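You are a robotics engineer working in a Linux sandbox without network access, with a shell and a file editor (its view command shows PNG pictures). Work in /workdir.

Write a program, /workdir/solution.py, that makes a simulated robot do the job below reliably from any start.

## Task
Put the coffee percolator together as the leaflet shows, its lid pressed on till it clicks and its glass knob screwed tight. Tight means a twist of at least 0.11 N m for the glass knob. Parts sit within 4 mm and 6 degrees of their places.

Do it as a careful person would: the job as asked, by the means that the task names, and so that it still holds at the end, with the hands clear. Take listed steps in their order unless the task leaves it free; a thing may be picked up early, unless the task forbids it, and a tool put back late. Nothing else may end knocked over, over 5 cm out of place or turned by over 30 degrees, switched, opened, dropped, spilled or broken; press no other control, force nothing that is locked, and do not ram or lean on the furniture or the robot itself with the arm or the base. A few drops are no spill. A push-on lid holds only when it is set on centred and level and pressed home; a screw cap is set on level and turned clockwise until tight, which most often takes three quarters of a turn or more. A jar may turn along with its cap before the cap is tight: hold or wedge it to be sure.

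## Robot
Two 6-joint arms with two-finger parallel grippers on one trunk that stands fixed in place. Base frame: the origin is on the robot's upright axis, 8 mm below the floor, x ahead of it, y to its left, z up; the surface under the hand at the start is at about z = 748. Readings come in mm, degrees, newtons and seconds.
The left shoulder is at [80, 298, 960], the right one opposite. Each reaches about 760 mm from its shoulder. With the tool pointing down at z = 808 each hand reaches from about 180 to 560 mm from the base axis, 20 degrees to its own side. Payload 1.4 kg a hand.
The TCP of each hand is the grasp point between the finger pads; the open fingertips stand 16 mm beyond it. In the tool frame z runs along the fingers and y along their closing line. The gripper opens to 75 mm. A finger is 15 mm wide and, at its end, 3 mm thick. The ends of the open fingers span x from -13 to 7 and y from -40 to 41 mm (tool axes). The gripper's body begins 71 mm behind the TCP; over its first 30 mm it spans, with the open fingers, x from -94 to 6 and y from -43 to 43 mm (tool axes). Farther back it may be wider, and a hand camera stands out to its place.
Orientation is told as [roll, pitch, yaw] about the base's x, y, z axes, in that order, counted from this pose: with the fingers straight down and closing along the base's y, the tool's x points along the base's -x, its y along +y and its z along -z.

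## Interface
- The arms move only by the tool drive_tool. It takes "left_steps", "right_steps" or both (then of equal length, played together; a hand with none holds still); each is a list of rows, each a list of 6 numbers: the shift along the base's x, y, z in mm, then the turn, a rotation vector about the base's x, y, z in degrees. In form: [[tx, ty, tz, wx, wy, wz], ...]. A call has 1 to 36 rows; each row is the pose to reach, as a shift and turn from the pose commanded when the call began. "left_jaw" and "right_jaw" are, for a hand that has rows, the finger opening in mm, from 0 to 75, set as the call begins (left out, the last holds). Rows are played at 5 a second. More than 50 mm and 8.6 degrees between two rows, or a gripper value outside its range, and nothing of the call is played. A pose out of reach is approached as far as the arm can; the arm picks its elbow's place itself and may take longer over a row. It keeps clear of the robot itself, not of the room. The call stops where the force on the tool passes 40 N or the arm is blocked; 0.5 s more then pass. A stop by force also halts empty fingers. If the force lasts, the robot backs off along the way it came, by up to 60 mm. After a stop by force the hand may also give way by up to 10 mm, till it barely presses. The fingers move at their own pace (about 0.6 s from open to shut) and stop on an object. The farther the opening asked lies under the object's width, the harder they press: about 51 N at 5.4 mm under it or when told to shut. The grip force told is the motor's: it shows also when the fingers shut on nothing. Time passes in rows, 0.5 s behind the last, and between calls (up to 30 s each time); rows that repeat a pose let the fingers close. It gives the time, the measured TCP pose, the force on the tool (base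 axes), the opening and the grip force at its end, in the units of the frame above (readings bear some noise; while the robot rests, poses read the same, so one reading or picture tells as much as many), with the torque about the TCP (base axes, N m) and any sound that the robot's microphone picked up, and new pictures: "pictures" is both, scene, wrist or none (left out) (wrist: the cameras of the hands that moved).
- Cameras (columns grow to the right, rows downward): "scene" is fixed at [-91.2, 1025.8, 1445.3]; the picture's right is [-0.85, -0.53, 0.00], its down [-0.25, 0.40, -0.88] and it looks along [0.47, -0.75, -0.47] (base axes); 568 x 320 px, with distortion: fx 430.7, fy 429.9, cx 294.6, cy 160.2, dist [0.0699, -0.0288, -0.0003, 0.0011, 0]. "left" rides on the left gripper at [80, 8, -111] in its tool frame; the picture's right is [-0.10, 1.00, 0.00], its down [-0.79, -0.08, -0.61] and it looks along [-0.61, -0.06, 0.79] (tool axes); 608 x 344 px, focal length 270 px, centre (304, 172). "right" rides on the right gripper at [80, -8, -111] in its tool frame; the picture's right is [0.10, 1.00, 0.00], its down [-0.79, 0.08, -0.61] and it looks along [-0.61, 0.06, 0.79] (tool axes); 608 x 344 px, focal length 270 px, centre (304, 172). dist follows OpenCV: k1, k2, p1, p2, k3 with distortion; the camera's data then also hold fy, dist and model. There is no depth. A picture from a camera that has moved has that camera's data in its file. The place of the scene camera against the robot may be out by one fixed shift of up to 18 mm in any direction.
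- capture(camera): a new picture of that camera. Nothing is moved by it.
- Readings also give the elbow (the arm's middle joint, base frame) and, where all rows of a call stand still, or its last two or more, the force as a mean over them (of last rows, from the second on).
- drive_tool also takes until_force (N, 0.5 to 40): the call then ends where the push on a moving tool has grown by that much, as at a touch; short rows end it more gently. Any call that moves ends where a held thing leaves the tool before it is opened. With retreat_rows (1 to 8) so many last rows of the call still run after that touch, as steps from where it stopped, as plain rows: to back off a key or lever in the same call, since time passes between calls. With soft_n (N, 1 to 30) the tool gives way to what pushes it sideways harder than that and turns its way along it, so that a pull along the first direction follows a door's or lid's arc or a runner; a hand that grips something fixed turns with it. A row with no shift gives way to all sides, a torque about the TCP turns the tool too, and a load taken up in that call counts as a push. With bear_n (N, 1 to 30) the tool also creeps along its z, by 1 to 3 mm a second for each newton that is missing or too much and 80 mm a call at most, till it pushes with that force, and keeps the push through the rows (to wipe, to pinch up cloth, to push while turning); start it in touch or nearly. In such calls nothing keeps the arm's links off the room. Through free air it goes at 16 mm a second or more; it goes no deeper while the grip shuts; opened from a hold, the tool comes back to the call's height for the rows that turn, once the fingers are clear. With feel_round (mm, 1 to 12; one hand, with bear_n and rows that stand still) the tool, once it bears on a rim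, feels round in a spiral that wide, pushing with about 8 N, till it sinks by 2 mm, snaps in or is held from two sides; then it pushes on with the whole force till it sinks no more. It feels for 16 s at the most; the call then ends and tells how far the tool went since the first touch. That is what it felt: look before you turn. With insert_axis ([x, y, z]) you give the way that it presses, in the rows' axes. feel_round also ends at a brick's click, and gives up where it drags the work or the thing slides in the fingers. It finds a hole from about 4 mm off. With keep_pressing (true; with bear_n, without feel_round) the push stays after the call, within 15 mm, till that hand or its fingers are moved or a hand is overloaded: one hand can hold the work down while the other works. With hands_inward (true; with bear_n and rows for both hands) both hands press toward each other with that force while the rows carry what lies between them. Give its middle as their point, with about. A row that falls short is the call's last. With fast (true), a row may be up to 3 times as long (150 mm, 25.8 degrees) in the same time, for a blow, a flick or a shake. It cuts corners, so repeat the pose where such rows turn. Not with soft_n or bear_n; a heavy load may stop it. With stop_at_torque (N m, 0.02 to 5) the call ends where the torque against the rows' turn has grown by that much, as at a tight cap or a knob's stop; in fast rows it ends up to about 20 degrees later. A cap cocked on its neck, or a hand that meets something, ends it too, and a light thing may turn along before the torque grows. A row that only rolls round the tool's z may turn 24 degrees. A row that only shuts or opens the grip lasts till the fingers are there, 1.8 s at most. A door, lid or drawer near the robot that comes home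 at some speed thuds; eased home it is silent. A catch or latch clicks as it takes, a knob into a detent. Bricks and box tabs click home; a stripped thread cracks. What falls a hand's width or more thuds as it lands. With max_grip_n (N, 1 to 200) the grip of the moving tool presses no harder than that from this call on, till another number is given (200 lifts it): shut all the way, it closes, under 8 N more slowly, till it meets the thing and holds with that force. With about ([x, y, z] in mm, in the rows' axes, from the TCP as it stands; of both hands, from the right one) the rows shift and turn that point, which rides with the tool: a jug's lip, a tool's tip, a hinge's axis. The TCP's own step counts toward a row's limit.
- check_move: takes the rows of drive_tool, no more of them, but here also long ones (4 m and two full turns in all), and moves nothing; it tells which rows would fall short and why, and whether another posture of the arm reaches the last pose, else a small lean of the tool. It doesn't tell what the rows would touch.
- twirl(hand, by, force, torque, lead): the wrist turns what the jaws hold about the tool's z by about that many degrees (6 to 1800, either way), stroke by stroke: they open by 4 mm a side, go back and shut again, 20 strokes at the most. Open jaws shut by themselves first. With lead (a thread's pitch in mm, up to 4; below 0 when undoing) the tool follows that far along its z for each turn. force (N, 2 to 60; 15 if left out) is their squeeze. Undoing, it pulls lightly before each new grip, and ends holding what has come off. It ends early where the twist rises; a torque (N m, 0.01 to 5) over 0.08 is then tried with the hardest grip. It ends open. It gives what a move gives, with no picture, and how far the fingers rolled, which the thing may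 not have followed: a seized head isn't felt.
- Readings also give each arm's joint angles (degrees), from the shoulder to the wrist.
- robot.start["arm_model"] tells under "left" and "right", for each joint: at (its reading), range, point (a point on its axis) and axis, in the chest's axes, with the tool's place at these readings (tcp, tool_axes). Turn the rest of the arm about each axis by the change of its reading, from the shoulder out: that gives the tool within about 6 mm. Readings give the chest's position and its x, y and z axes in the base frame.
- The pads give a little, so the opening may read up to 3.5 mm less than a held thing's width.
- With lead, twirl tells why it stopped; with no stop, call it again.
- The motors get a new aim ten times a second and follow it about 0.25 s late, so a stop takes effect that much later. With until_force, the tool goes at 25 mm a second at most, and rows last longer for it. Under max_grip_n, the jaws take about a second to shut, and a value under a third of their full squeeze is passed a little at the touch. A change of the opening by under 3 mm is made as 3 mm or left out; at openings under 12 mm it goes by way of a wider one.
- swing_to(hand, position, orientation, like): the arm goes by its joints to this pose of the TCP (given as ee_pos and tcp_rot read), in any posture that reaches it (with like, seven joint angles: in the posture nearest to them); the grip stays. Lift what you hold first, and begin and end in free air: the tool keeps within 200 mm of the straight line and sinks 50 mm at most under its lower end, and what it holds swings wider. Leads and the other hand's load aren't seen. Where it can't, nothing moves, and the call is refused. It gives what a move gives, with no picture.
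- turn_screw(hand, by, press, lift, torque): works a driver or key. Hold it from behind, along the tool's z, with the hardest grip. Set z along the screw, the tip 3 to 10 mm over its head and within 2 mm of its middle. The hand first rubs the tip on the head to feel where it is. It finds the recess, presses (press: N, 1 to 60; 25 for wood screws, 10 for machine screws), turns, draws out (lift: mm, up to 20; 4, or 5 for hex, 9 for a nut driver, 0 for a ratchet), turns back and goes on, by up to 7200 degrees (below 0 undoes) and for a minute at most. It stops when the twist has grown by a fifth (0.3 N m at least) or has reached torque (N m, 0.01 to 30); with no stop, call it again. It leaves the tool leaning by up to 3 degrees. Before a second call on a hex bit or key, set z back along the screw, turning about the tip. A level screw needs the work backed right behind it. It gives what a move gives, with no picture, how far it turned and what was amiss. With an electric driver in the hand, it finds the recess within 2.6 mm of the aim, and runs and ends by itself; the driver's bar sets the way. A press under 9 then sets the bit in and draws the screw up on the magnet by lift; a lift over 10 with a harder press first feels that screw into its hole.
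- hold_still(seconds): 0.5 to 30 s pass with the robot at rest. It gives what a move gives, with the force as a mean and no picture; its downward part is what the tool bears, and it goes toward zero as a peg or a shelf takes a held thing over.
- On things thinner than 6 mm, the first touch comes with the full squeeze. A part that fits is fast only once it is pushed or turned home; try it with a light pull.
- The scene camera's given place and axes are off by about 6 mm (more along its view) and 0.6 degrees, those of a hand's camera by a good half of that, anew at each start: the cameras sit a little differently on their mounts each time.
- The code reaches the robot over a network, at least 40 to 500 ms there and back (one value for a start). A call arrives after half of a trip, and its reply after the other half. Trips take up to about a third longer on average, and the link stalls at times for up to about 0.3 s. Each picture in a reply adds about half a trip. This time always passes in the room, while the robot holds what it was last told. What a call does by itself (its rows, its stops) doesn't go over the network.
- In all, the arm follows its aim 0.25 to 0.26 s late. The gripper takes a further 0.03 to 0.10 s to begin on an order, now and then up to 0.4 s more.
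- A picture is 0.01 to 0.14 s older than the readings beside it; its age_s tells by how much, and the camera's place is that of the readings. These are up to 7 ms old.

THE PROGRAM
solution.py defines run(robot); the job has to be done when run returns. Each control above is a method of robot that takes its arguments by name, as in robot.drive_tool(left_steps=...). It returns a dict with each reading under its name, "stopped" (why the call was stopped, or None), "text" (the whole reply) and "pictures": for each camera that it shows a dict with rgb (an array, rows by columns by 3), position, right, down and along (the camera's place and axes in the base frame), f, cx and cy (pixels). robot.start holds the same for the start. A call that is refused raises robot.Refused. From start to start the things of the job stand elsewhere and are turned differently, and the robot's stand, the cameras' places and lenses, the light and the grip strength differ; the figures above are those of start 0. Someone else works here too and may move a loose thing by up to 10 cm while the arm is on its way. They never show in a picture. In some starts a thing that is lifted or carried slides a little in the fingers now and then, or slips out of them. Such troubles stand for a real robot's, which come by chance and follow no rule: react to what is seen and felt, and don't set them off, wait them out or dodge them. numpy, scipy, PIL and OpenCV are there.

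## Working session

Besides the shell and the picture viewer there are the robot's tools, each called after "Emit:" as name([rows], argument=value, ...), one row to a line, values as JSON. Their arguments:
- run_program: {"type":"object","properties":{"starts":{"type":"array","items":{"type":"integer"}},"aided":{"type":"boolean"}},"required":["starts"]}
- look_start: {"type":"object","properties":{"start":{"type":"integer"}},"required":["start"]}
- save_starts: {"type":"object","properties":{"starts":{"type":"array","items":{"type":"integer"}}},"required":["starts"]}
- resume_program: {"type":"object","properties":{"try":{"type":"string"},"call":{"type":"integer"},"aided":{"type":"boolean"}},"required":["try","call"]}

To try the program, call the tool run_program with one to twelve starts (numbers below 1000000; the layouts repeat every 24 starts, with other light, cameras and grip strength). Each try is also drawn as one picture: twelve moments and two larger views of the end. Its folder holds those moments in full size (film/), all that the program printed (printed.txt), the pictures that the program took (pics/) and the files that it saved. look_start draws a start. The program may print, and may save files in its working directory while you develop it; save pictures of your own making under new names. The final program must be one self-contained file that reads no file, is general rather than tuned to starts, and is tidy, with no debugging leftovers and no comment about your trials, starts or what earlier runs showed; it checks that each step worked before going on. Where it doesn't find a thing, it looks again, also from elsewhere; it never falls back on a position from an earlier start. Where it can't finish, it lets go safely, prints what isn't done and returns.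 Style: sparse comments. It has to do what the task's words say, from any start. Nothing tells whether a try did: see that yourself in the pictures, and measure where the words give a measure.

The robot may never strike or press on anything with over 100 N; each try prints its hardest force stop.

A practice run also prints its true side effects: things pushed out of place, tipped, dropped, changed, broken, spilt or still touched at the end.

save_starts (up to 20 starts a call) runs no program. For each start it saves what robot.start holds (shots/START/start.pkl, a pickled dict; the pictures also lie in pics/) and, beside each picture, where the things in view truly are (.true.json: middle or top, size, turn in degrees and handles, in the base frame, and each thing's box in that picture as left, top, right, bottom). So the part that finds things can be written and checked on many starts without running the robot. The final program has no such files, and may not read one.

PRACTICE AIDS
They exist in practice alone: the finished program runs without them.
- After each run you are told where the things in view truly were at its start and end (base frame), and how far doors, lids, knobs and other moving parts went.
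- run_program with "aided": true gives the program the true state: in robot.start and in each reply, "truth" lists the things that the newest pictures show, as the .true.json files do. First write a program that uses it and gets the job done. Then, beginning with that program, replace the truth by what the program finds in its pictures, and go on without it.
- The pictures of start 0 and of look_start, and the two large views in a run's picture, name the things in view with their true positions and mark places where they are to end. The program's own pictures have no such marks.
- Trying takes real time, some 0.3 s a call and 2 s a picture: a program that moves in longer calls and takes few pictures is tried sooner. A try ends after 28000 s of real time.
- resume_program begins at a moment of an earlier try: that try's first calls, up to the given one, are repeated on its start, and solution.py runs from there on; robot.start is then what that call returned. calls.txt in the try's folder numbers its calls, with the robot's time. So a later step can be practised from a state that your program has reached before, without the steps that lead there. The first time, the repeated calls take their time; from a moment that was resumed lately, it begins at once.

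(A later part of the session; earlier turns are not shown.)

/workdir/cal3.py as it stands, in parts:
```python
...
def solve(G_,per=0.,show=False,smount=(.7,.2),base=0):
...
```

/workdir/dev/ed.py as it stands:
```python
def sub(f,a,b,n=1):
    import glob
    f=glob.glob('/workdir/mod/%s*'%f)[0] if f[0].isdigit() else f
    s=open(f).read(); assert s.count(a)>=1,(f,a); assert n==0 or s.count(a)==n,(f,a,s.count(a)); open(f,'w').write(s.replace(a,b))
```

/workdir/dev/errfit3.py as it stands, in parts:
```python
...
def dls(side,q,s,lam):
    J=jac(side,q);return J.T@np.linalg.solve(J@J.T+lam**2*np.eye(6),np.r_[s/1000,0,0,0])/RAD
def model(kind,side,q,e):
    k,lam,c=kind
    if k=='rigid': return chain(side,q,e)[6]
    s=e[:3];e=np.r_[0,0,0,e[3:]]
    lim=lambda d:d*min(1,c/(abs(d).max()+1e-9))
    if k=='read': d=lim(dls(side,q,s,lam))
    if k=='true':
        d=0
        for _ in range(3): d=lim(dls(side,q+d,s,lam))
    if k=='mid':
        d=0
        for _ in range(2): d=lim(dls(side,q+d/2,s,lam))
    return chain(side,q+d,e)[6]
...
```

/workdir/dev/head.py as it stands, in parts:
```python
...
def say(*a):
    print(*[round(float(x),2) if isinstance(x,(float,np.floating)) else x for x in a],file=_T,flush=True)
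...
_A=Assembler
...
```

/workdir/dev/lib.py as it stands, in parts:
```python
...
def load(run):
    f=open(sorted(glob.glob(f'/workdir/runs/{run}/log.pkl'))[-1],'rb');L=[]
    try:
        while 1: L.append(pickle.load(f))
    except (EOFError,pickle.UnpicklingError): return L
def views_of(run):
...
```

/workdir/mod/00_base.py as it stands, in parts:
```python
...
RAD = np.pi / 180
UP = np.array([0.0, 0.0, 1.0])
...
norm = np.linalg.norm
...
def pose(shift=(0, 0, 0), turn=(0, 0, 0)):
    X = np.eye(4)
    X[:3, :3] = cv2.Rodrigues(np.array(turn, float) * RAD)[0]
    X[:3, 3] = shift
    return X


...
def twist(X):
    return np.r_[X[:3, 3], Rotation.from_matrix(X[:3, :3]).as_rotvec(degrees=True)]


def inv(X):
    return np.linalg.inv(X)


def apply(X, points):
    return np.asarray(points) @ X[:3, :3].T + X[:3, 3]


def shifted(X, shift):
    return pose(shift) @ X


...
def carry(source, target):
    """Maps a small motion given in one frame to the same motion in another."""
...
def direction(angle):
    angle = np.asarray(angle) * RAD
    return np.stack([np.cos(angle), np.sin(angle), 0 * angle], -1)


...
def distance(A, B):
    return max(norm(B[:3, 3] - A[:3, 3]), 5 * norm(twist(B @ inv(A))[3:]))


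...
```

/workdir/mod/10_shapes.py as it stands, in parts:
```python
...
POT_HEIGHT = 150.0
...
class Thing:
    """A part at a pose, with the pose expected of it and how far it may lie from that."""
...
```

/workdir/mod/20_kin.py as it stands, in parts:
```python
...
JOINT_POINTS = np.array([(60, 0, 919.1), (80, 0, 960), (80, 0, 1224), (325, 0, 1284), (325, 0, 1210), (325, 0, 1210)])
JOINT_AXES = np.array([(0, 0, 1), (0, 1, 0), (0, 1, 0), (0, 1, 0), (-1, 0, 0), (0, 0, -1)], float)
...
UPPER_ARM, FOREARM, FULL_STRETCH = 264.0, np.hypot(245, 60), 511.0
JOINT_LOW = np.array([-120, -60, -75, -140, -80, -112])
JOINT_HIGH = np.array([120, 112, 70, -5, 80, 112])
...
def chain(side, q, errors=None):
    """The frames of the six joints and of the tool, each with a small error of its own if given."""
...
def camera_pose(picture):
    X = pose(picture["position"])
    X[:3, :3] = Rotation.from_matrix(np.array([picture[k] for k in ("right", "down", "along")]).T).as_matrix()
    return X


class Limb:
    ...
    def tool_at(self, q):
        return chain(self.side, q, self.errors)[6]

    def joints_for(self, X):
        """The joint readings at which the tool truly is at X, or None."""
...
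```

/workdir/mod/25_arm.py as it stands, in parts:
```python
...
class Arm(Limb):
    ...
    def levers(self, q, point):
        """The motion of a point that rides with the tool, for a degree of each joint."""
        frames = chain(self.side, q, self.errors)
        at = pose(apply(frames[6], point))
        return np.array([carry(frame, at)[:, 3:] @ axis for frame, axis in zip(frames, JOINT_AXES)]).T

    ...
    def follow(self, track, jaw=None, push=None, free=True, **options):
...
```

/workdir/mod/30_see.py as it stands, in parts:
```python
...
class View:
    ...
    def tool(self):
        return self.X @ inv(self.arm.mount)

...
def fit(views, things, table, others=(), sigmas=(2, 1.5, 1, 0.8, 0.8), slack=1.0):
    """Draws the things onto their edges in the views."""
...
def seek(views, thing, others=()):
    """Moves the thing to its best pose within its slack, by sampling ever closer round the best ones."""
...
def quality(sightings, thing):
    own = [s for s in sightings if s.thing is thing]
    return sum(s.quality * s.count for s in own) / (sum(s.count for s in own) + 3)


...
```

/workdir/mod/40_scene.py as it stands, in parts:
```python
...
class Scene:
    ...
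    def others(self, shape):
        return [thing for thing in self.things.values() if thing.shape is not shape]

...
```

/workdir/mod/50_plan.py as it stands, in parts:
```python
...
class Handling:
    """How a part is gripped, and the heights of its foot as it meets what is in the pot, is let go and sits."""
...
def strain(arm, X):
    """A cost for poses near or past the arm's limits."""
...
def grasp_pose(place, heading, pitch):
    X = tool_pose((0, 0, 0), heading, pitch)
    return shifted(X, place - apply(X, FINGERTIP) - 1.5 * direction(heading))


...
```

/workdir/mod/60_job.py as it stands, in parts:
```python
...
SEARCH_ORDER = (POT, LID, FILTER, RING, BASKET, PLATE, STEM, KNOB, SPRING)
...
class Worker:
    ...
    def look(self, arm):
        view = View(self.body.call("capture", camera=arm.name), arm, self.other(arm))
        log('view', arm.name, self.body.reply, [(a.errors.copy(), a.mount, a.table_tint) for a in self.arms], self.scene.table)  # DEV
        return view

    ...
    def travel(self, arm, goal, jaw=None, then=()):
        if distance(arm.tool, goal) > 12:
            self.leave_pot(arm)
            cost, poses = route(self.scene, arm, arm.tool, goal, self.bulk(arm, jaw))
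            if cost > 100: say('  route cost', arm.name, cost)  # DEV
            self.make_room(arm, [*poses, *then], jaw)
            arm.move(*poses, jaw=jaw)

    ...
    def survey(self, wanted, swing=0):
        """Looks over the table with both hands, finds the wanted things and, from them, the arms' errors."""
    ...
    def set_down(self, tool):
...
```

```bash
cd /workdir && cat > dev/a.py <<'E'
from dev.lib import *
import json
O=[]
for d in glob.glob('shots/*'):
    st=pickle.load(open(d+'/start.pkl','rb'))
    for h in('left','right'):
        p=st['pictures'][h];X=camera_pose(p);E=[]
        for t in json.load(open(f'{d}/pics/000_{h}.true.json'))['things']:
            b=t.get('box')
            if b and t['name'] in NAMES and b[0]>0 and b[1]>0 and b[2]<607 and b[3]<343 and t['size'][2]<50:
                x=apply(inv(X),t['centre']);v=((b[1]+b[3])/2-p['cy'])/p['f']
                E.append((np.arctan(v)-np.arctan2(x[1],x[2]))/RAD)
        if E: O.append((round(np.median(E),1),d[6:],h[0]))
O.sort();print([(float(a),b,c) for a,b,c in O[:12]+O[-12:]],np.std([o[0] for o in O]))
E
python3 -m dev.a
```

```text
[(-3.8, '2', 'r'), (-3.3, '76', 'l'), (-3.1, '100', 'l'), (-3.0, '52', 'l'), (-2.9, '14', 'r'), (-2.8, '20', 'l'), (-2.8, '86', 'r'), (-2.1, '15', 'l'), (-2.1, '68', 'l'), (-2.0, '11', 'l'), (-2.0, '4', 'l'), (-2.0, '66', 'r'), (1.9, '58', 'r'), (2.1, '99', 'r'), (2.2, '77', 'r'), (2.8, '57', 'l'), (2.8, '60', 'l'), (3.1, '81', 'l'), (3.2, '9', 'l'), (3.3, '13', 'l'), (3.3, '5', 'r'), (3.4, '105', 'l'), (3.5, '53', 'r'), (4.2, '61', 'l')] 1.5429303792697315
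```

```bash
cd /workdir && cat build.sh && cat > dev/e6.py <<'E'

def run(robot):
    job=_A(robot);job.survey(SEARCH_ORDER)
    for arm in job.arms:
        for pitch,q3s in((12,(10,-10,-25,-35,-42,-48)),(28,(-62,-58,-54,-50,-45,-38,-30,-20,0))):
            for q3 in q3s:
                Q=[np.array([-28*arm.side,q2,q3,-pitch-q2-q3,0,0]) for q2 in np.arange(-20,90,.5)]
                q=min(Q,key=lambda q:abs(chain(0,q)[6][2,3]-job.scene.table-225))
                if q[3]>-5: continue
                try: arm.follow(np.linspace(arm.q,q,2+int(abs(q-arm.q).max()/6))[1:],jaw=0)
                except Setback as e: say(e)
                job.look(arm)
        arm.follow(np.linspace(arm.q,[10*arm.side,-10,18,-18,0,0],10)[1:])
E
sh build.sh dev/e6.py
```

```text
cd /workdir; cat mod/*.py dev/head.py $1 > solution.py; python3 -m py_compile solution.py
```

Emit:
run_program(starts=[2,5,61,76], aided=true)

```text
start 2: the program ran to its end; ended at 139 s after 90 calls; force stops 0; side effects: none; picture: runs/028_start2/film.png
truly, at the start (base frame, mm): percolator pot middle [585.0, 31.0, 820.0], turned 9.0 degrees; pump stem middle [652.0, 197.0, 823.0], turned -23.0 degrees; stem spring middle [384.0, -170.0, 755.0], turned -76.0 degrees; coffee basket middle [452.0, 301.0, 765.0], turned -12.0 degrees; mesh filter middle [424.0, 112.0, 762.0], turned -176.0 degrees; spreader plate middle [636.0, -101.0, 752.0], turned -85.0 degrees; seal ring middle [474.0, 201.0, 749.0], turned -93.0 degrees; percolator lid middle [492.0, -122.0, 764.0], turned -83.0 degrees; glass knob middle [446.0, 6.0, 761.0], turned 10.0 degrees; rubber grommet middle [473.0, -428.0, 751.0], turned -87.0 degrees; rubber grommet middle [476.0, -480.0, 751.0], turned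 -87.0 degrees; burner thumb nut middle [478.0, -537.0, 751.0], turned -87.0 degrees; large burner cap middle [558.0, -413.0, 749.0], turned -87.0 degrees; large flame ring middle [557.0, -502.0, 749.0], turned -87.0 degrees; large burner head middle [561.0, -590.0, 756.0], turned -87.0 degrees; cover thumb nut middle [407.0, 488.0, 751.0], turned -87.0 degrees
truly, at the end (base frame, mm): percolator pot middle [585.0, 31.0, 820.0], turned 9.0 degrees; pump stem middle [652.0, 197.0, 823.0], turned -23.0 degrees; stem spring middle [384.0, -170.0, 755.0], turned -76.0 degrees; coffee basket middle [452.0, 301.0, 765.0], turned -12.0 degrees; mesh filter middle [424.0, 112.0, 762.0], turned -176.0 degrees; spreader plate middle [636.0, -101.0, 752.0], turned -85.0 degrees; seal ring middle [474.0, 201.0, 749.0], turned -93.0 degrees; percolator lid middle [492.0, -122.0, 764.0], turned -83.0 degrees; glass knob middle [446.0, 6.0, 761.0], turned 10.0 degrees; rubber grommet middle [473.0, -428.0, 751.0], turned -87.0 degrees; rubber grommet middle [476.0, -480.0, 751.0], turned -87.0 degrees; burner thumb nut middle [478.0, -537.0, 751.0], turned -87.0 degrees; large burner cap middle [558.0, -413.0, 749.0], turned -87.0 degrees; panel cover middle [584.0, 441.0, 776.0], turned 3.0 degrees; large flame ring middle [557.0, -502.0, 749.0], turned -87.0 degrees; large burner head middle [561.0, -590.0, 756.0], turned -87.0 degrees

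start 5: the program ran to its end; ended at 118 s after 90 calls; force stops 0; side effects: none; picture: runs/028_start5/film.png
truly, at the start (base frame, mm): percolator pot middle [495.0, -147.0, 818.0], turned -8.0 degrees; pump stem middle [703.0, 98.0, 821.0], turned 156.0 degrees; stem spring middle [417.0, 129.0, 753.0], turned -104.0 degrees; coffee basket middle [547.0, 7.0, 763.0], turned 127.0 degrees; mesh filter middle [528.0, 150.0, 759.0], turned 86.0 degrees; spreader plate middle [693.0, -213.0, 750.0], turned 164.0 degrees; seal ring middle [702.0, -111.0, 747.0], turned 89.0 degrees; percolator lid middle [534.0, -307.0, 762.0], turned 76.0 degrees; glass knob middle [378.0, -344.0, 758.0], turned -150.0 degrees; cover thumb nut middle [459.0, 407.0, 749.0], turned -94.0 degrees; cover thumb nut middle [453.0, 332.0, 749.0], turned -94.0 degrees; spares holder middle [479.0, 606.0, 752.0], turned -94.0 degrees; fuse panel middle [635.0, 483.0, 794.0], turned -94.0 degrees; panel cover middle [623.0, 264.0, 774.0], turned -4.0 degrees
truly, at the end (base frame, mm): percolator pot middle [495.0, -147.0, 818.0], turned -8.0 degrees; pump stem middle [703.0, 98.0, 821.0], turned 156.0 degrees; coffee basket middle [547.0, 7.0, 763.0], turned 127.0 degrees; mesh filter middle [528.0, 150.0, 759.0], turned 86.0 degrees; spreader plate middle [693.0, -213.0, 750.0], turned 164.0 degrees; seal ring middle [702.0, -111.0, 747.0], turned 89.0 degrees; percolator lid middle [534.0, -307.0, 762.0], turned 76.0 degrees; glass knob middle [378.0, -344.0, 758.0], turned -150.0 degrees; cover thumb nut middle [453.0, 332.0, 749.0], turned -94.0 degrees; rubber grommet middle [408.0, -586.0, 749.0], turned -94.0 degrees; rubber grommet middle [404.0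, -638.0, 749.0], turned -94.0 degrees; large burner cap middle [493.0, -581.0, 747.0], turned -94.0 degrees; panel cover middle [623.0, 264.0, 774.0], turned -4.0 degrees

start 61: the program ran to its end; ended at 113 s after 90 calls; force stops 0; side effects: none; picture: runs/028_start61/film.png
truly, at the start (base frame, mm): percolator pot middle [548.0, 12.0, 806.0], turned -33.0 degrees; pump stem middle [580.0, 185.0, 809.0], turned 112.0 degrees; stem spring middle [281.0, 77.0, 741.0], turned 53.0 degrees; coffee basket middle [423.0, 222.0, 751.0], turned 95.0 degrees; mesh filter middle [275.0, 324.0, 747.0], turned 172.0 degrees; spreader plate middle [560.0, -160.0, 738.0], turned 15.0 degrees; seal ring middle [285.0, -35.0, 735.0], turned -143.0 degrees; percolator lid middle [385.0, -191.0, 750.0], turned -3.0 degrees; glass knob middle [390.0, 25.0, 746.0], turned -43.0 degrees; panel cover middle [508.0, 379.0, 762.0], turned -1.0 degrees; cover thumb nut middle [335.0, 438.0, 737.0], turned -91.0 degrees; cover thumb nut middle [337.0, 513.0, 737.0], turned -91.0 degrees
truly, at the end (base frame, mm): percolator pot middle [523.0, -59.0, 806.0], turned -33.0 degrees; pump stem middle [580.0, 185.0, 809.0], turned 112.0 degrees; stem spring middle [281.0, 77.0, 741.0], turned 53.0 degrees; coffee basket middle [423.0, 222.0, 751.0], turned 95.0 degrees; mesh filter middle [275.0, 324.0, 747.0], turned 172.0 degrees; spreader plate middle [560.0, -160.0, 738.0], turned 15.0 degrees; seal ring middle [285.0, -35.0, 735.0], turned -143.0 degrees; percolator lid middle [385.0, -191.0, 750.0], turned -3.0 degrees; glass knob middle [390.0, 25.0, 746.0], turned -43.0 degrees; rubber grommet middle [337.0, -481.0, 737.0], turned -91.0 degrees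; panel cover middle [508.0, 379.0, 762.0], turned -1.0 degrees; large burner cap middle [422.0, -472.0, 735.0], turned -91.0 degrees; rubber grommet middle [336.0, -533.0, 737.0], turned -91.0 degrees; burner thumb nut middle [334.0, -590.0, 737.0], turned -91.0 degrees; large flame ring middle [415.0, -561.0, 735.0], turned -91.0 degrees; drip bowl middle [547.0, -470.0, 737.0], turned -91.0 degrees

start 76: the program ran to its end; ended at 116 s after 90 calls; force stops 0; side effects: none; picture: runs/028_start76/film.png
truly, at the start (base frame, mm): percolator pot middle [600.0, -39.0, 807.0], turned -154.0 degrees; pump stem middle [729.0, 110.0, 811.0], turned -126.0 degrees; stem spring middle [427.0, -214.0, 742.0], turned -80.0 degrees; coffee basket middle [583.0, 153.0, 752.0], turned 9.0 degrees; mesh filter middle [444.0, 175.0, 749.0], turned 130.0 degrees; spreader plate middle [682.0, -278.0, 739.0], turned -119.0 degrees; seal ring middle [397.0, -26.0, 736.0], turned -120.0 degrees; percolator lid middle [465.0, -325.0, 751.0], turned 106.0 degrees; glass knob middle [405.0, -97.0, 748.0], turned 106.0 degrees
truly, at the end (base frame, mm): percolator pot middle [600.0, -39.0, 807.0], turned -154.0 degrees; pump stem middle [729.0, 110.0, 811.0], turned -126.0 degrees; stem spring middle [427.0, -214.0, 742.0], turned -80.0 degrees; coffee basket middle [583.0, 153.0, 752.0], turned 9.0 degrees; mesh filter middle [444.0, 175.0, 749.0], turned 130.0 degrees; spreader plate middle [682.0, -278.0, 739.0], turned -119.0 degrees; seal ring middle [397.0, -26.0, 736.0], turned -120.0 degrees; percolator lid middle [465.0, -325.0, 751.0], turned 106.0 degrees; glass knob middle [405.0, -97.0, 748.0], turned 106.0 degrees; rubber grommet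 middle [403.0, -523.0, 739.0], turned -96.0 degrees; rubber grommet middle [397.0, -575.0, 739.0], turned -96.0 degrees; large burner cap middle [488.0, -521.0, 736.0], turned -96.0 degrees; burner thumb nut middle [392.0, -632.0, 738.0], turned -96.0 degrees; large flame ring middle [474.0, -609.0, 737.0], turned -96.0 degrees; panel cover middle [638.0, 321.0, 764.0], turned -6.0 degrees
```

```bash
cd /workdir && python3 -m dev.truecam '028*' && sed -i "s/^    A=.*/    A=[('028_start%d'%s,h) for s,h in((2,'right'),(76,'left'),(5,'right'),(5,'left'),(61,'left'))]/" dev/errfit3.py && python3 -m dev.errfit3 "[('rigid',0,0)]+[(k,l,c) for k in('read','mid','true') for l,c in ((.001,8.6),(.001,11.5),(.03,99),(.05,99))]"
```

```text
[('028_start61', 74), ('028_start5', 136), ('028_start76', 103), ('028_start2', 144)]
('rigid', 0, 0) [' 239+65 (-10 -2.0)', '  93+27 (-8 -1.8)', ' 691+233 (27 7.1)', ' 255+29 (12 3.0)', ' 447+41 (21 5.0)']
('read', 0.001, 8.6) [' 152+60 (-13 -2.8)', '  88+29 (-10 -2.2)', ' 196+42 (25 6.2)', ' 165+26 (12 2.9)', ' 253+45 (19 4.6)']
('read', 0.001, 11.5) [' 192+69 (-14 -3.0)', '  92+28 (-8 -1.8)', ' 186+70 (28 6.6)', ' 146+26 (14 3.3)', ' 219+37 (21 5.0)']
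('read', 0.03, 99) [' 249+68 (-9 -1.8)', '  97+29 (-7 -1.5)', ' 365+79 (29 7.2)', ' 212+25 (12 3.0)', ' 352+40 (22 5.2)']
('read', 0.05, 99) [' 257+75 (-8 -1.6)', '  96+30 (-7 -1.5)', ' 322+81 (31 7.6)', ' 229+27 (12 2.8)', ' 377+44 (22 5.1)']
('mid', 0.001, 8.6) [' 169+65 (-14 -2.9)', '  94+28 (-8 -1.7)', ' 222+50 (24 6.1)', ' 170+28 (11 2.7)', ' 266+55 (18 4.3)']
('mid', 0.001, 11.5) [' 226+71 (-13 -2.6)', '  94+28 (-8 -1.7)', ' 216+66 (28 6.6)', ' 146+29 (11 2.8)', ' 220+47 (20 4.7)']
('mid', 0.03, 99) [' 247+68 (-9 -1.8)', '  96+29 (-7 -1.6)', ' 420+85 (30 7.4)', ' 206+26 (12 3.0)', ' 346+41 (23 5.3)']
('mid', 0.05, 99) [' 255+74 (-9 -1.7)', '  95+30 (-7 -1.6)', ' 333+84 (32 7.7)', ' 229+27 (12 2.8)', ' 377+46 (23 5.2)']
('true', 0.001, 8.6) [' 207+71 (-13 -2.7)', '  94+27 (-8 -1.7)', ' 258+59 (23 5.9)', ' 169+30 (9 2.4)', ' 291+72 (17 4.1)']
('true', 0.001, 11.5) [' 240+66 (-9 -1.9)', '  94+27 (-8 -1.7)', ' 270+70 (27 6.4)', ' 166+33 (10 2.6)', ' 250+62 (17 4.2)']
('true', 0.03, 99) [' 246+68 (-9 -1.8)', '  96+29 (-7 -1.6)', ' 546+103 (27 6.7)', ' 203+26 (12 2.9)', ' 345+42 (23 5.3)']
('true', 0.05, 99) [' 252+73 (-9 -1.7)', '  95+29 (-7 -1.6)', ' 347+91 (31 7.5)', ' 230+28 (11 2.7)', ' 383+48 (23 5.2)']
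```

```bash
cd /workdir && python3 - <<'E'
s=open('dev/errfit3.py').read()
s=s.replace("    if k=='true':","""    if k=='l2': d=dls(side,q,s,lam);d=d*min(1,c/(norm(d)+1e-9))
    if k=='el': d=dls(side,q,s,lam).clip(-c,c)
    if k=='tanh': d=dls(side,q,s,lam);m=abs(d).max()+1e-9;d=d*np.tanh(m/c)*c/m
    if k=='true':""")
open('dev/errfit3.py','w').write(s)
E
python3 -m dev.errfit3 "[('read',.001,9.3),('read',.001,10),('read',.01,10),('read',.02,10),('read',.001,10.7),('mid',.001,10),('l2',.001,11.5),('l2',.001,12.5),('el',.001,10),('tanh',.001,11)]"
```

```text
('read', 0.001, 9.3) [' 158+61 (-13 -2.9)', '  92+28 (-8 -1.8)', ' 184+43 (25 6.3)', ' 160+25 (12 3.0)', ' 241+43 (20 4.7)']
('read', 0.001, 10) [' 166+63 (-14 -2.9)', '  92+28 (-8 -1.8)', ' 178+47 (26 6.4)', ' 155+25 (13 3.1)', ' 231+40 (20 4.8)']
('read', 0.01, 10) [' 178+64 (-14 -3.0)', '  94+28 (-8 -1.7)', ' 175+47 (26 6.5)', ' 159+25 (13 3.2)', ' 236+38 (21 4.9)']
('read', 0.02, 10) [' 241+66 (-9 -1.9)', '  96+28 (-7 -1.6)', ' 169+47 (27 6.6)', ' 182+29 (15 3.4)', ' 255+36 (22 5.1)']
('read', 0.001, 10.7) [' 184+67 (-13 -2.9)', '  92+28 (-8 -1.8)', ' 178+56 (27 6.5)', ' 150+26 (13 3.2)', ' 225+37 (21 4.9)']
('mid', 0.001, 10) [' 197+70 (-14 -2.9)', '  94+28 (-8 -1.7)', ' 205+49 (26 6.4)', ' 158+27 (11 2.7)', ' 241+50 (19 4.5)']
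('l2', 0.001, 11.5) [' 158+61 (-13 -2.9)', '  92+28 (-8 -1.8)', ' 186+42 (25 6.3)', ' 160+25 (12 3.0)', ' 245+42 (20 4.7)']
('l2', 0.001, 12.5) [' 166+63 (-14 -3.0)', '  92+28 (-8 -1.8)', ' 178+47 (26 6.4)', ' 154+25 (13 3.1)', ' 232+40 (20 4.8)']
('el', 0.001, 10) [' 256+74 (-8 -1.6)', '  92+28 (-8 -1.8)', '2011+746 (30 7.6)', ' 247+33 (9 2.3)', ' 555+149 (15 3.6)']
('tanh', 0.001, 11) [' 172+65 (-14 -2.9)', '  87+27 (-9 -2.0)', ' 262+62 (30 7.3)', ' 188+24 (13 3.1)', ' 304+46 (22 5.1)']
```

```bash
cd /workdir && cat dev/ed.py && cat L && cat > dev/a.py <<'E'
from dev.ed import sub
sub('20','''    X = pose(JOINT_POINTS[0] + (0, 300 * side, 0))
    frames = []
''','''    if errors is not None:
        q, errors = q + joint_shift(q, errors[:3]), np.r_[0, 0, 0, errors[3:]]
    X = pose(JOINT_POINTS[0] + (0, 300 * side, 0))
    frames = []
''')
sub('20','''def solve_joints(side, X):''','''def joint_shift(q, shift):
    """The turns by which the joints shift the tool. They are limited, so the shift fades as the arm stretches."""
    frames = np.array(chain(0, q))
    axes = np.einsum("nij,nj->ni", frames[:6, :3, :3], JOINT_AXES)
    J = np.c_[np.cross(axes, frames[6, :3, 3] - frames[:6, :3, 3]) * RAD, axes]
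    turn = np.linalg.solve(J @ J.T + 1e-6 * np.eye(6), J[:, :3] @ shift)
    return turn / max(abs(turn).max() / 10, 1)


def solve_joints(side, X):''')
sub('20','''        for _ in range(6):
            q, stretch = solve_joints(self.side, ideal)
            ideal = X @ inv(self.tool_at(q)) @ chain(self.side, q)[6]
        if 170 < stretch < FULL_STRETCH + 3 and (q > JOINT_LOW - 1).all() and (q < JOINT_HIGH + 1).all():
            return q
        return None
''','''        for _ in range(16):
            q, stretch = solve_joints(self.side, ideal)
            reached = self.tool_at(q)
            if distance(reached, X) < 0.05:
                break
            ideal = X @ inv(reached) @ chain(self.side, q)[6]
        if 170 < stretch < FULL_STRETCH + 2 and (q > JOINT_LOW - 1).all() and (q < JOINT_HIGH + 1).all():
            return q
        return None
''')
sub('25','''        frames = chain(self.side, q, self.errors)
        at = pose(apply(frames[6], point))
        return np.array([carry(frame, at)[:, 3:] @ axis for frame, axis in zip(frames, JOINT_AXES)]).T
''','''        tool = self.tool_at(q)
        return np.array([deviation(self.tool_at(q + turn), tool, point) for turn in np.eye(6) / 10]).T * 10
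''')
sub('25','''            q, tool = self.q, self.tool
            error = np.r_[apply(goal, point) - apply(tool, point), twist(goal @ inv(tool))[3:]] / allowed
''','''            q, error = self.q, deviation(goal, self.tool, point) / allowed
''')
sub('00','''def between(A, B, share):''','''def deviation(A, B, point):
    return np.r_[apply(A, point) - apply(B, point), twist(A @ inv(B))[3:]]


def between(A, B, share):''')
sub('50','''    ideal = X.copy()
    ideal[..., :3, 3] -= arm.errors[:3]
    q, stretch = solve_joints(arm.side, ideal)
    q = q - (arm.errors.reshape(7, 6)[:6, 3:] * JOINT_AXES).sum(1)
''','''    errors = arm.errors.reshape(7, 6)
    q = solve_joints(arm.side, shifted(X, -errors[0, :3]))[0] - (errors[:6, 3:] * JOINT_AXES).sum(1)
    stretch = solve_joints(arm.side, X)[1] - np.clip(direction(q[..., 0]) @ errors[0, :3], -8, 3)
''')
E
python3 -m dev.a && cat > dev/a.py <<'E'
from dev.lib import *
for run in ('028_start2','028_start5','028_start61'):
  V=views_of(run)
  for h in('left','right'):
    a=[v for v in V if v.arm.name==h][-1].arm
    out=[]
    for hd,z,p in((0,5,50),(-40,5,50),(-40,200,30),(-40,230,20)):
        ok=[];st=[]
        for r in range(300,760,1):
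            X=grasp_pose(a.root+r*direction(hd*a.side)+(742+z)*UP,hd*a.side,p)
            if a.joints_for(X) is not None: ok.append(r)
            if strain(a,X)<1000: st.append(r)
        out.append((ok[0],ok[-1],len(ok)-(ok[-1]-ok[0]+1),st[0],st[-1]))
    print(run,h,a.errors[:3].round(),out)
t=time.time()
for i in range(100): a.joints_for(grasp_pose(a.root+450*direction(0)+800*UP,0,30))
print(time.time()-t)
E
python3 -m dev.a
```

```text
def sub(f,a,b,n=1):
    import glob
    f=glob.glob('/workdir/mod/%s*'%f)[0] if f[0].isdigit() else f
    s=open(f).read(); assert s.count(a)>=1,(f,a); assert n==0 or s.count(a)==n,(f,a,s.count(a)); open(f,'w').write(s.replace(a,b))
#!/bin/sh
grep -v "  find" /workdir/runs/$1/log.txt | sed -e 's/  */ /g' -e 's/\[ /[/g' -e 's/, /,/g' -e 's/(0\./(./g' -e 's/),(/ /g' -e "s/'//g" | cut -c1-170
028_start2 left [ 8. -4. -2.] [(373, 695, 0, 386, 696), (373, 695, 0, 386, 696), (300, 564, 0, 300, 565), (300, 498, 0, 300, 499)]
028_start2 right [-10.  -6.   2.] [(342, 687, 0, 375, 685), (342, 687, 0, 375, 685), (300, 555, 0, 300, 553), (300, 489, 0, 300, 486)]
028_start5 left [12.  2. -2.] [(380, 695, 0, 393, 696), (375, 695, 0, 389, 696), (300, 564, 0, 300, 565), (300, 498, 0, 300, 499)]
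028_start5 right [26.  6. -5.] [(407, 693, 0, 425, 696), (405, 693, 0, 423, 696), (300, 562, 0, 300, 565), (300, 496, 0, 300, 499)]
028_start61 left [18.  0. -4.] [(392, 695, 0, 406, 696), (386, 695, 0, 401, 696), (300, 564, 0, 300, 565), (300, 498, 0, 300, 499)]
028_start61 right [ 3.  3. -0.] [(366, 695, 0, 386, 696), (367, 696, 0, 386, 696), (300, 565, 0, 300, 565), (300, 499, 0, 300, 499)]
0.12024831771850586
```

```bash
cd /workdir && cat > dev/a.py <<'E'
from dev.ed import sub
sub('50','(6.8, 0, 12.8)','(6.8, 0, 15.5)',0) if 0 else sub('50','[6.8, 0, 12.8]','[6.8, 0, 15.5]')
sub('50','Handling((9, 13)','Handling((7, 11)')
sub('50','Handling((20, 28)','Handling((18, 26)')
sub('50','Handling((15, 24)','Handling((13, 22)')
sub('50','Handling((5, 7.5)','Handling((5, 7)')
sub('50','Handling((23.5, 29)','Handling((22, 27)')
sub('50','jaw=38','jaw=36.5')
sub('50','Handling((5, 10), 41','Handling((3.5, 8), 41')
sub('10','(57, 8), (57, 10.2), (22, 20.5)','(56.3, 8), (56.3, 10.2), (22, 20.5)')
sub('60','''            if quality(found[-1:], thing) < 0.45:
                scene.things.pop(shape)
''','''            if quality(found[-1:], thing) < 0.45:
                scene.things.pop(shape)
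''')
sub('60','''        thing, views = Thing(shape, noted.X, (2.5, 2.5, 2.5, 0.3, 0.3, 1), False), [self.look(arm)]
        seek(views, thing, scene.others(shape))
        for step in range(5):
            found = fit(views, [thing], scene.table, scene.others(shape), slack=0.7)
''','''        thing, views = Thing(shape, noted.X, (3, 3, 2.5, 0.3, 0.3, 1), False), []
        for step in range(5):
            views[1:] = [self.look(arm)]
            found = fit(views, [thing], scene.table, scene.others(shape), slack=0.7) if step else []
            if quality(found[-1:], thing) < 0.5:
                views, thing = views[-1:], Thing(shape, thing.X, thing.slack, False)
                seek(views, thing, scene.others(shape))
                found = fit(views, [thing], scene.table, scene.others(shape), slack=0.7)
''')
sub('60','shifted(goal, 2 * UP), step=15','shifted(goal, 4 * UP), step=15')
sub('60','''        if hold.firm and not in_pot[0]:
            self.travel(hold.arm, shifted(hold.taken_at, 14 * UP))
            self.set_down(hold.taken_at)
''','''        if hold.firm and not in_pot[0]:
            self.travel(hold.arm, shifted(hold.taken_at, 14 * UP))
            self.set_down(hold.taken_at)
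''')
sub('70','''            rising = arm.levers(arm.q, hold.foot)[:3, 1]
            rising = rising / rising[2]
''','''            rising = hold.rising
''')
sub('60','''    def tool_for(self, foot''','''    @property
    def rising(self):
        """How the shoulder alone moves the part, for each mm of height."""
        lever = self.arm.levers(self.arm.q, self.foot)[:3, 1]
        return lever / lever[2]

    def tool_for(self, foot''')
sub('70','hold.tool_for(pot.top + aim + (8 - POT_HEIGHT) * UP)','hold.tool_for(pot.top + aim + (4 - POT_HEIGHT) * UP + 4 * hold.rising)')
E
python3 -m dev.a && sh build.sh && python3 -m dev.bias 027
```

```text
stem 15 range 283 med [-0.09  0.01  0.49  0.78] sd [1.3  0.65 0.68]
spring 5 range 141 med [ 0.3   0.22 -0.47  0.83] sd [0.37 0.25 0.73]
spring 3 range 233 med [-0.36  0.61  0.34  0.85] sd [0.16 0.82 0.19]
basket 1 range 136 med [ 1.55  0.27 -0.47  0.72] sd [0. 0. 0.]
basket 4 range 205 med [0.46 0.27 0.16 0.82] sd [0.53 0.21 0.43]
basket 12 range 306 med [ 1.14 -0.15 -0.22  0.84] sd [1.09 0.51 0.38]
filter 7 range 140 med [0.97 0.17 0.01 0.84] sd [0.32 0.38 0.37]
filter 4 range 204 med [ 3.2  -0.3  -0.48  0.68] sd [0.37 0.47 0.34]
filter 31 range 307 med [-0.31  0.04 -0.1   0.8 ] sd [1.53 0.49 0.62]
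plate 2 range 141 med [ 0.34  0.04 -0.2   0.84] sd [0.08 0.29 0.08]
plate 1 range 183 med [0.09 0.48 0.04 0.85] sd [0. 0. 0.]
plate 4 range 310 med [-1.4   0.44 -0.09  0.81] sd [0.84 0.33 0.26]
lid 2 range 308 med [-0.75 -0.02 -0.56  0.81] sd [0.87 0.56 0.67]
```

Emit:
run_program(starts=[5,22,8], aided=true)

```text
start 5: the program ran to its end; ended at 755 s after 516 calls; force stops 0; side effects: none; picture: runs/029_start5/film.png
truly, at the start (base frame, mm): percolator pot middle [495.0, -147.0, 818.0], turned -8.0 degrees; pump stem middle [703.0, 98.0, 821.0], turned 156.0 degrees; stem spring middle [417.0, 129.0, 753.0], turned -104.0 degrees; coffee basket middle [547.0, 7.0, 763.0], turned 127.0 degrees; mesh filter middle [528.0, 150.0, 759.0], turned 86.0 degrees; spreader plate middle [693.0, -213.0, 750.0], turned 164.0 degrees; seal ring middle [702.0, -111.0, 747.0], turned 89.0 degrees; percolator lid middle [534.0, -307.0, 762.0], turned 76.0 degrees; glass knob middle [378.0, -344.0, 758.0], turned -150.0 degrees; cover thumb nut middle [459.0, 407.0, 749.0], turned -94.0 degrees; cover thumb nut middle [453.0, 332.0, 749.0], turned -94.0 degrees; spares holder middle [479.0, 606.0, 752.0], turned -94.0 degrees; fuse panel middle [635.0, 483.0, 794.0], turned -94.0 degrees; panel cover middle [623.0, 264.0, 774.0], turned -4.0 degrees
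truly, at the end (base frame, mm): percolator pot middle [396.0, -95.0, 818.0], turned -1.0 degrees; seal ring middle [384.0, -94.0, 909.0], turned 99.0 degrees; percolator lid middle [383.0, -94.0, 904.0], turned 97.0 degrees; glass knob middle [383.0, -94.0, 928.0], turned -127.0 degrees; cover thumb nut middle [453.0, 332.0, 749.0], turned -94.0 degrees; rubber grommet middle [408.0, -586.0, 749.0], turned -94.0 degrees; rubber grommet middle [404.0, -638.0, 749.0], turned -94.0 degrees; large burner cap middle [493.0, -581.0, 747.0], turned -94.0 degrees; panel cover middle [623.0, 264.0, 774.0], turned -4.0 degrees; burner thumb nut middle [399.0, -695.0, 749.0], turned -94.0 degrees
Setback: the spring is not where it was
The percolator is assembled.

start 22: the program ran to its end; ended at 846 s after 565 calls; force stops 0; side effects: none; picture: runs/029_start22/film.png
truly, at the start (base frame, mm): percolator pot middle [539.0, 24.0, 807.0], turned -99.0 degrees; pump stem middle [627.0, 335.0, 810.0], turned -96.0 degrees; stem spring middle [452.0, 193.0, 742.0], turned -17.0 degrees; coffee basket middle [491.0, 292.0, 752.0], turned -120.0 degrees; mesh filter middle [353.0, 323.0, 748.0], turned -152.0 degrees; spreader plate middle [544.0, -148.0, 739.0], turned 87.0 degrees; seal ring middle [538.0, 186.0, 736.0], turned 177.0 degrees; percolator lid middle [364.0, -94.0, 751.0], turned 9.0 degrees; glass knob middle [390.0, 68.0, 747.0], turned 27.0 degrees; cover thumb nut middle [362.0, 492.0, 738.0], turned -86.0 degrees; panel cover middle [541.0, 451.0, 763.0], turned 4.0 degrees; cover thumb nut middle [356.0, 567.0, 738.0], turned -86.0 degrees
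truly, at the end (base frame, mm): percolator pot middle [476.0, 9.0, 807.0], turned -146.0 degrees; seal ring middle [488.0, 17.0, 898.0], turned 101.0 degrees; percolator lid middle [487.0, 16.0, 893.0], turned -47.0 degrees; glass knob middle [487.0, 16.0, 917.0], turned -28.0 degrees; cover thumb nut middle [362.0, 492.0, 738.0], turned -86.0 degrees; rubber grommet middle [457.0, -422.0, 738.0], turned -86.0 degrees; rubber grommet middle [461.0, -474.0, 738.0], turned -86.0 degrees; cover thumb nut middle [356.0, 567.0, 738.0], turned -86.0 degrees; panel cover middle [541.0, 451.0, 763.0], turned 4.0 degrees; burner thumb nut middle [465.0, -530.0, 738.0], turned -86.0 degrees; large burner cap middle [541.0, -404.0, 736.0], turned -86.0 degrees; large flame ring middle [543.0, -493.0, 736.0], turned -86.0 degrees; large burner head middle [550.0, -581.0, 743.0], turned -86.0 degrees
Setback: the lid is not where it was
Setback: the fingers missed the seal ring
Setback: the fingers missed the seal ring
The percolator is assembled.

start 8: the program ran to its end; ended at 895 s after 552 calls; force stops 0; side effects: none; picture: runs/029_start8/film.png
truly, at the start (base frame, mm): percolator pot middle [609.0, 73.0, 810.0], turned 8.0 degrees; pump stem middle [650.0, 308.0, 813.0], turned 147.0 degrees; stem spring middle [603.0, 181.0, 745.0], turned -1.0 degrees; coffee basket middle [465.0, 257.0, 755.0], turned -85.0 degrees; mesh filter middle [336.0, 222.0, 751.0], turned -120.0 degrees; spreader plate middle [610.0, -95.0, 742.0], turned -108.0 degrees; seal ring middle [328.0, 19.0, 739.0], turned 153.0 degrees; percolator lid middle [450.0, -207.0, 754.0], turned 79.0 degrees; glass knob middle [363.0, 131.0, 750.0], turned 2.0 degrees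; cover thumb nut middle [363.0, 506.0, 741.0], turned -88.0 degrees; panel cover middle [539.0, 456.0, 766.0], turned 2.0 degrees; cover thumb nut middle [360.0, 581.0, 741.0], turned -88.0 degrees
truly, at the end (base frame, mm): percolator pot middle [479.0, 34.0, 810.0], turned 2.0 degrees; seal ring middle [467.0, 34.0, 901.0], turned 25.0 degrees; percolator lid middle [467.0, 34.0, 896.0], turned 57.0 degrees; glass knob middle [467.0, 34.0, 920.0], turned -40.0 degrees; rubber grommet middle [417.0, -412.0, 741.0], turned -88.0 degrees; rubber grommet middle [418.0, -464.0, 741.0], turned -88.0 degrees; burner thumb nut middle [420.0, -521.0, 741.0], turned -88.0 degrees; large burner cap middle [501.0, -398.0, 739.0], turned -88.0 degrees; panel cover middle [539.0, 456.0, 766.0], turned 2.0 degrees; large flame ring middle [499.0, -487.0, 739.0], turned -88.0 degrees; large burner head middle [502.0, -575.0, 746.0], turned -88.0 degrees; drip bowl middle [626.0, -389.0, 741.0], turned -88.0 degrees
Setback: stopped in row 5 (left hand): the held thing left the tool; the commanded pose is now the measured one
Setback: a pose was out of reach
Setback: a pose was out of reach
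The percolator is assembled.
```

```bash
cd /workdir && cp -r mod mod_029 && ./L 029_start5 | sed -n '/ck.*seal ring/,$p' | cut -c1-130
```

```text
== ck 351 seal ring 489.4
seal ring right cost 8.0 pitch 48.0 h 2 t 489.4
#88 pick [(.86,169)] [3.13 0.7 1.81] [43.72 10.48 -31.92]
#89 pick [(.82,217)] [2.43 2.3 3.72] [-0.27 1.48 1.81]
#90 pick [(.81,217 .77,217)] [2.66 1.81 3.92] [-0.22 0.07 0.52]
 grip 36.8 1.0
== ck 365 over pot 510.6
#91#92 held seal [1.5 -4.2 208.7] t0.5 [(.78,185 .66,167 .69,333 .77,43)] T[1.2 -3.1 209. ] t0 
#93#94 held seal [-1.6 0.7 184.4] t0.7 [(.75,245 .64,166 .69,288 .74,42)] T[-1.8 0.9 184. ] t0 
#95#96 held seal [0.6 -0.3 185.3] t0.6 [(.75,248 .62,165 .71,295 .75,43)] T[0.2 -0.1 185. ] t1 
== ck 380 settle 524.2
#97#98 seat seal [-0.2 0.7 161.5] t0.5 [(.65,102 .7,53)] T[0.2 0.6 162. ] t0 
== ck 385 knob 530.5
knob right cost 0.0 pitch 24.0 h 3.5 t 530.5
#99 pick [(.65,132)] [1.64 0.7 -1.53] [26.39 -2.29 -51.67]
#100 pick [(.64,132 .67,186)] [1.51 0.43 -1.4 ] [-0.51 -0.11 0.41]
 grip 39.5 21.2
== ck 395 over pot 549.6
#101#102 held knob [-0. -1.6 210.7] t0.4 [(.8,188 .73,118 .69,333 .72,47)] T[-0.8 -1.4 212. ] t0 
#103#104 held knob [-0.2 -0.4 185.7] t1.2 [(.79,150 .79,118 .72,304 .73,47)] T[-0.8 -0.4 186. ] t1 
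#105#106 held knob [0. 0.2 185.5] t1.3 [(.8,148 .78,117 .74,301 .72,48)] T[0.2 -0.4 186. ] t0 
#107#108 held knob [0.7 0.1 177.5] t1.3 [(.8,163 .85,119 .75,282 .74,44)] T[0.2 -0.4 178. ] t0 
 twist 0 -45 6 [-0.08,0.12,0.07] [-0.02 -0.38 0.12 0.18 0.06 0.27]
#109#110 seat knob [0.6 1.6 163.9] t1.0 [(.61,166 .28,40)] T[0.2 -0.4 178. ] t0 
#111#112 seat knob [0.5 2.2 175.7] t2.1 [(.84,193 .74,30)] T[0.2 -0.4 178. ] t0 
 twist 45 0 6 [0.02,-0.01,0.09] [-0.18 -0.22 -0.14 0.69 -0.1 0.23]
 twist 0 -45 6 [-0.16,0.12,0.08] [0.01 -0.53 -0.04 0.76 -0.54 0.16]
#113#114 seat knob [0.6 1. 163.2] t0.6 [(.52,174 .3,31)] T[0.2 -0.4 177. ] t0 
#115#116 seat knob [0.6 2.1 174.8] t2.2 [(.82,174 .71,31)] T[0.2 -0.4 177. ] t0 
 twist 45 0 6 [0.07,-0.04,0.11] [-0.12 -0.05 -0.35 0.85 0.07 -0. ]
 twist 0 -45 6 [0.01,0.01,0.07] [0.02 -0.67 0.25 0.51 -0.23 0.18]
#117#118 seat knob [0.4 1.9 173.5] t0.9 [(.78,179 .55,32)] T[0.2 -0.4 176. ] t0 
 twist 45 0 6 [0.04,0.05,0.07] [-0.2 -0.12 -0.32 0.6 0.04 -0.3 ]
 twist 0 -45 6 [-0.11,0.12,0.09] [-0.1 -0.51 -0.1 0.71 -0.11 -0.07]
#119#120 seat knob [0.5 2.2 172.1] t0.8 [(.81,190 .53,29)] T[0.2 -0.4 175. ] t0 
 twist 45 30 6 [0.05,-0.09,0.06] [-0.2 0.19 -0.41 0.6 0.23 0.24]
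 twist 30 15 6 [-0.07,0.02,0.06] [-0.22 0.25 -0.63 1.06 0.1 0.03]
 twist 15 0 6 [0.02,0.0,0.07] [-0.29 -0.17 -0.2 0.8 -0.15 0.15]
 twist 0 -15 6 [-0.09,0.04,0.08] [-0.25 -0.3 -0.3 1.03 -0.31 0.02]
 twist -15 -30 6 [-0.14,0.03,0.09] [-0.08 -0.66 0.11 0.74 -0.25 0.18]
 twist -30 -45 6 [-0.08,-0.04,0.1] [-0.03 -0.79 0.34 0.44 -0.44 0.15]
#121#122 seat knob [0.4 1.9 171.5] t0.9 [(.8,166 .66,30)] T[0.2 0.6 174. ] t0 
 twist 45 30 6 [0.03,0.06,0.08] [-0.1 0.03 -0.4 0.7 0.31 -0.15]
 twist 30 15 6 [-0.01,0.23,0.08] [-0.13 0.07 -0.53 1.01 0.24 0.17]
 twist 15 0 6 [0.14,-0.07,0.04] [-0.14 -0.27 -0.32 0.93 0.16 0.15]
 twist 0 -15 6 [-0.02,0.14,0.07] [-0.08 -0.27 -0.6 1.39 -0.06 -0.04]
 twist -15 -30 6 [-0.03,0.1,0.1] [0.01 -0.42 -0.39 1.2 -0.15 0. ]
 twist -30 -45 6 [0.04,-0.02,0.12] [0.05 -0.66 -0.03 0.88 -0.3 0.05]
#123#124 seat knob [0.3 1.6 171.1] t1.3 [(.81,166 .63,24)] T[0.2 0.6 173. ] t0 
 twist 45 30 6 [0.04,0.15,0.09] [0.02 0.13 -0.36 0.57 0.53 0.02]
 twist 30 15 6 [-0.04,0.23,0.08] [-0.03 0.1 -0.41 0.81 0.47 0.24]
 twist 15 0 6 [0.1,-0.06,0.08] [-0.08 -0.25 -0.15 0.64 0.37 0.35]
 twist 0 -15 6 [-0.04,0.1,0.1] [-0.05 -0.23 -0.42 1.13 0.25 0.31]
 twist -15 -30 6 [-0.05,0.11,0.07] [-0.1 -0.45 -0.18 0.94 -0.03 0.31]
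 twist -30 -45 6 [-0.09,-0.07,0.06] [-0. -0.68 0.15 0.58 -0.14 0.01]
#125#126 seat knob [0.4 1.5 170.1] t1.3 [(.81,172 .72,30)] T[1.2 0.6 172. ] t0 
 twist 45 30 6 [-0.06,0.31,0.09] [-0.1 0.25 -0.52 0.5 0.28 0.09]
 twist 30 15 6 [0.08,0.13,0.07] [-0.15 0.17 -0.5 0.69 0.22 -0.15]
 twist 15 0 6 [0.01,0.02,0.1] [-0.24 -0.29 -0.1 0.44 0.14 0.08]
 twist 0 -15 6 [-0.08,0.08,0.09] [-0.2 -0.12 -0.57 1.03 0.1 0.13]
 twist -15 -30 6 [-0.09,0.08,0.06] [-0.2 -0.39 -0.22 0.79 -0.08 0.06]
 twist -30 -45 6 [-0.26,0.05,0.04] [-0.08 -0.45 -0.2 0.89 -0.05 0.51]
#127#128 seat knob [0.3 1.4 169.3] t1.4 [(.8,182 .68,27)] T[1.2 -0.4 171. ] t0 
 twist 45 30 6 [0.11,0.09,0.08] [-0.23 0.21 -0.47 0.59 0.09 -0.15]
 twist 30 15 6 [0.08,-0.01,0.07] [-0.18 0.17 -0.48 0.74 0.3 0.34]
 twist 15 0 6 [0.12,-0.04,0.07] [-0.25 -0.14 -0.25 0.64 0.02 0.07]
 twist 0 -15 6 [-0.01,0.06,0.28] [-0.26 -0.11 -0.63 1.08 0.32 1.13]
 twist -17 -25 14 [-0.1,0.12,0.36] [-0.32 -0.42 0.16 0.31 0.56 1.91]
== ck 509 settle 740.7
#129#130 seat knob [0.7 0.3 168.7] t0.7 [(.85,113 .76,63)] T[0.3 0.8 170. ] t0 
END [stem,spring,basket,filter,plate,lid,seal ring,knob] 754.9 516
```

```bash
cd /workdir && for s in 22 8; do ./L 029_start$s | grep -B5 -A1 SETBACK | cut -c1-150; echo; done; ls runs/029_start5
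```

```text
#76#77 seat plat [0.9 -1.6 129.4] t0.4 [(.82,203 .7,89)] T[0.6 -1.2 130. ] t0 
#78#79 stem stem [0.8 -1. 3.9] t0.0 [(.61,18 .64,17)] T[0.6 -1.2 4. ] t0 
== ck 260 lid 359.7
lid right cost 1.0 pitch 30.0 h 22 t 359.7
#80 pick [(.11,235)] [-4.16 -0.74 -1.73] [19.44 13.94 -49.02]
SETBACK the lid is not where it was
table 732.04 handle 264 ([485.0,1.0,807.0],[732.0,882.0],yaw,-96.0,tilt,0)
--
== ck 329 seal ring 466.3
seal ring left cost 0.35 pitch 27.0 h 2 t 466.3
#91 pick [(.86,179)] [2.87 0.9 0.97] [28.26 -4.05 -47.98]
#92 pick [(.87,178 .87,242)] [3.26 0.64 0.61] [0.29 -0.21 -0.01]
 grip 36.6 0.0
SETBACK the fingers missed the seal ring
table 731.74 handle 261 ([485.0,1.0,807.0],[732.0,882.0],yaw,-96.0,tilt,0)
== ck 365 seal ring 519.8
seal ring left cost 0.35 pitch 27.0 h 2 t 519.8
#93 pick [(.86,179)] [2.72 -0.01 1.01] [26.99 -6.15 -47.45]
#94 pick [(.86,179 .88,242)] [3.32 -0.07 0.67] [0.46 -0.38 0.65]
 grip 36.2 0.0
SETBACK the fingers missed the seal ring
table 731.69 handle 264 ([485.0,1.0,807.0],[732.0,882.0],yaw,-96.0,tilt,0)

basket left cost 0.0 pitch 24.0 h 18 t 181.4
#23 pick [(.65,451)] [1.87 0.61 0.64] [23.04 -2.09 -49.27]
#24 pick [(.64,451 .68,449)] [2.03 0.59 0.6 ] [0.14 0.12 -0.26]
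 grip 13.8 39.4
 !stopped 118 stopped in row 5 (left hand): the held thing left the tool; the commanded pose is now the measured one
SETBACK stopped in row 5 (left hand): the held thing left the tool; the commanded pose is now the measured one
table 735.91 handle 39 ([474.0,47.0,810.0],[735.0,885.0],yaw,42.0,tilt,0)
--
== ck 302 settle 463.8
#80#81 seat lid [0.3 -0.4 140.2] t0.2 [(.77,208 .78,163)] T[-0.1 0.9 142. ] t0 
== ck 308 seal ring 472.9
seal ring left cost 2.43 pitch 27.0 h 2 t 472.9
 ! 310 left hand out of reach,approached as far as the arm can: row 11 (row 11: the arm would meet the robots body; short by 4.0 mm and 0.0 degrees)
SETBACK a pose was out of reach
table 735.78 handle 39 ([474.0,47.0,810.0],[735.0,885.0],yaw,42.0,tilt,0)
== ck 336 seal ring 520.7
seal ring left cost 2.43 pitch 27.0 h 2 t 520.7
 ! 337 left hand out of reach,approached as far as the arm can: row 15 (row 15: the arm would meet the robots body; short by 4.0 mm and 0.0 degrees)
SETBACK a pose was out of reach
table 735.66 handle 39 ([474.0,47.0,810.0],[735.0,885.0],yaw,42.0,tilt,0)

calls.txt
ck_131.pkl
ck_144.pkl
ck_184.pkl
ck_190.pkl
ck_211.pkl
ck_229.pkl
ck_235.pkl
ck_245.pkl
ck_277.pkl
ck_28.pkl
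ck_283.pkl
ck_299.pkl
ck_312.pkl
ck_317.pkl
ck_328.pkl
ck_346.pkl
ck_351.pkl
ck_365.pkl
ck_380.pkl
ck_385.pkl
ck_395.pkl
ck_44.pkl
ck_509.pkl
ck_63.pkl
ck_76.pkl
ck_96.pkl
film
film.png
log.pkl
log.txt
my
pics
printed.txt
solution.py
```

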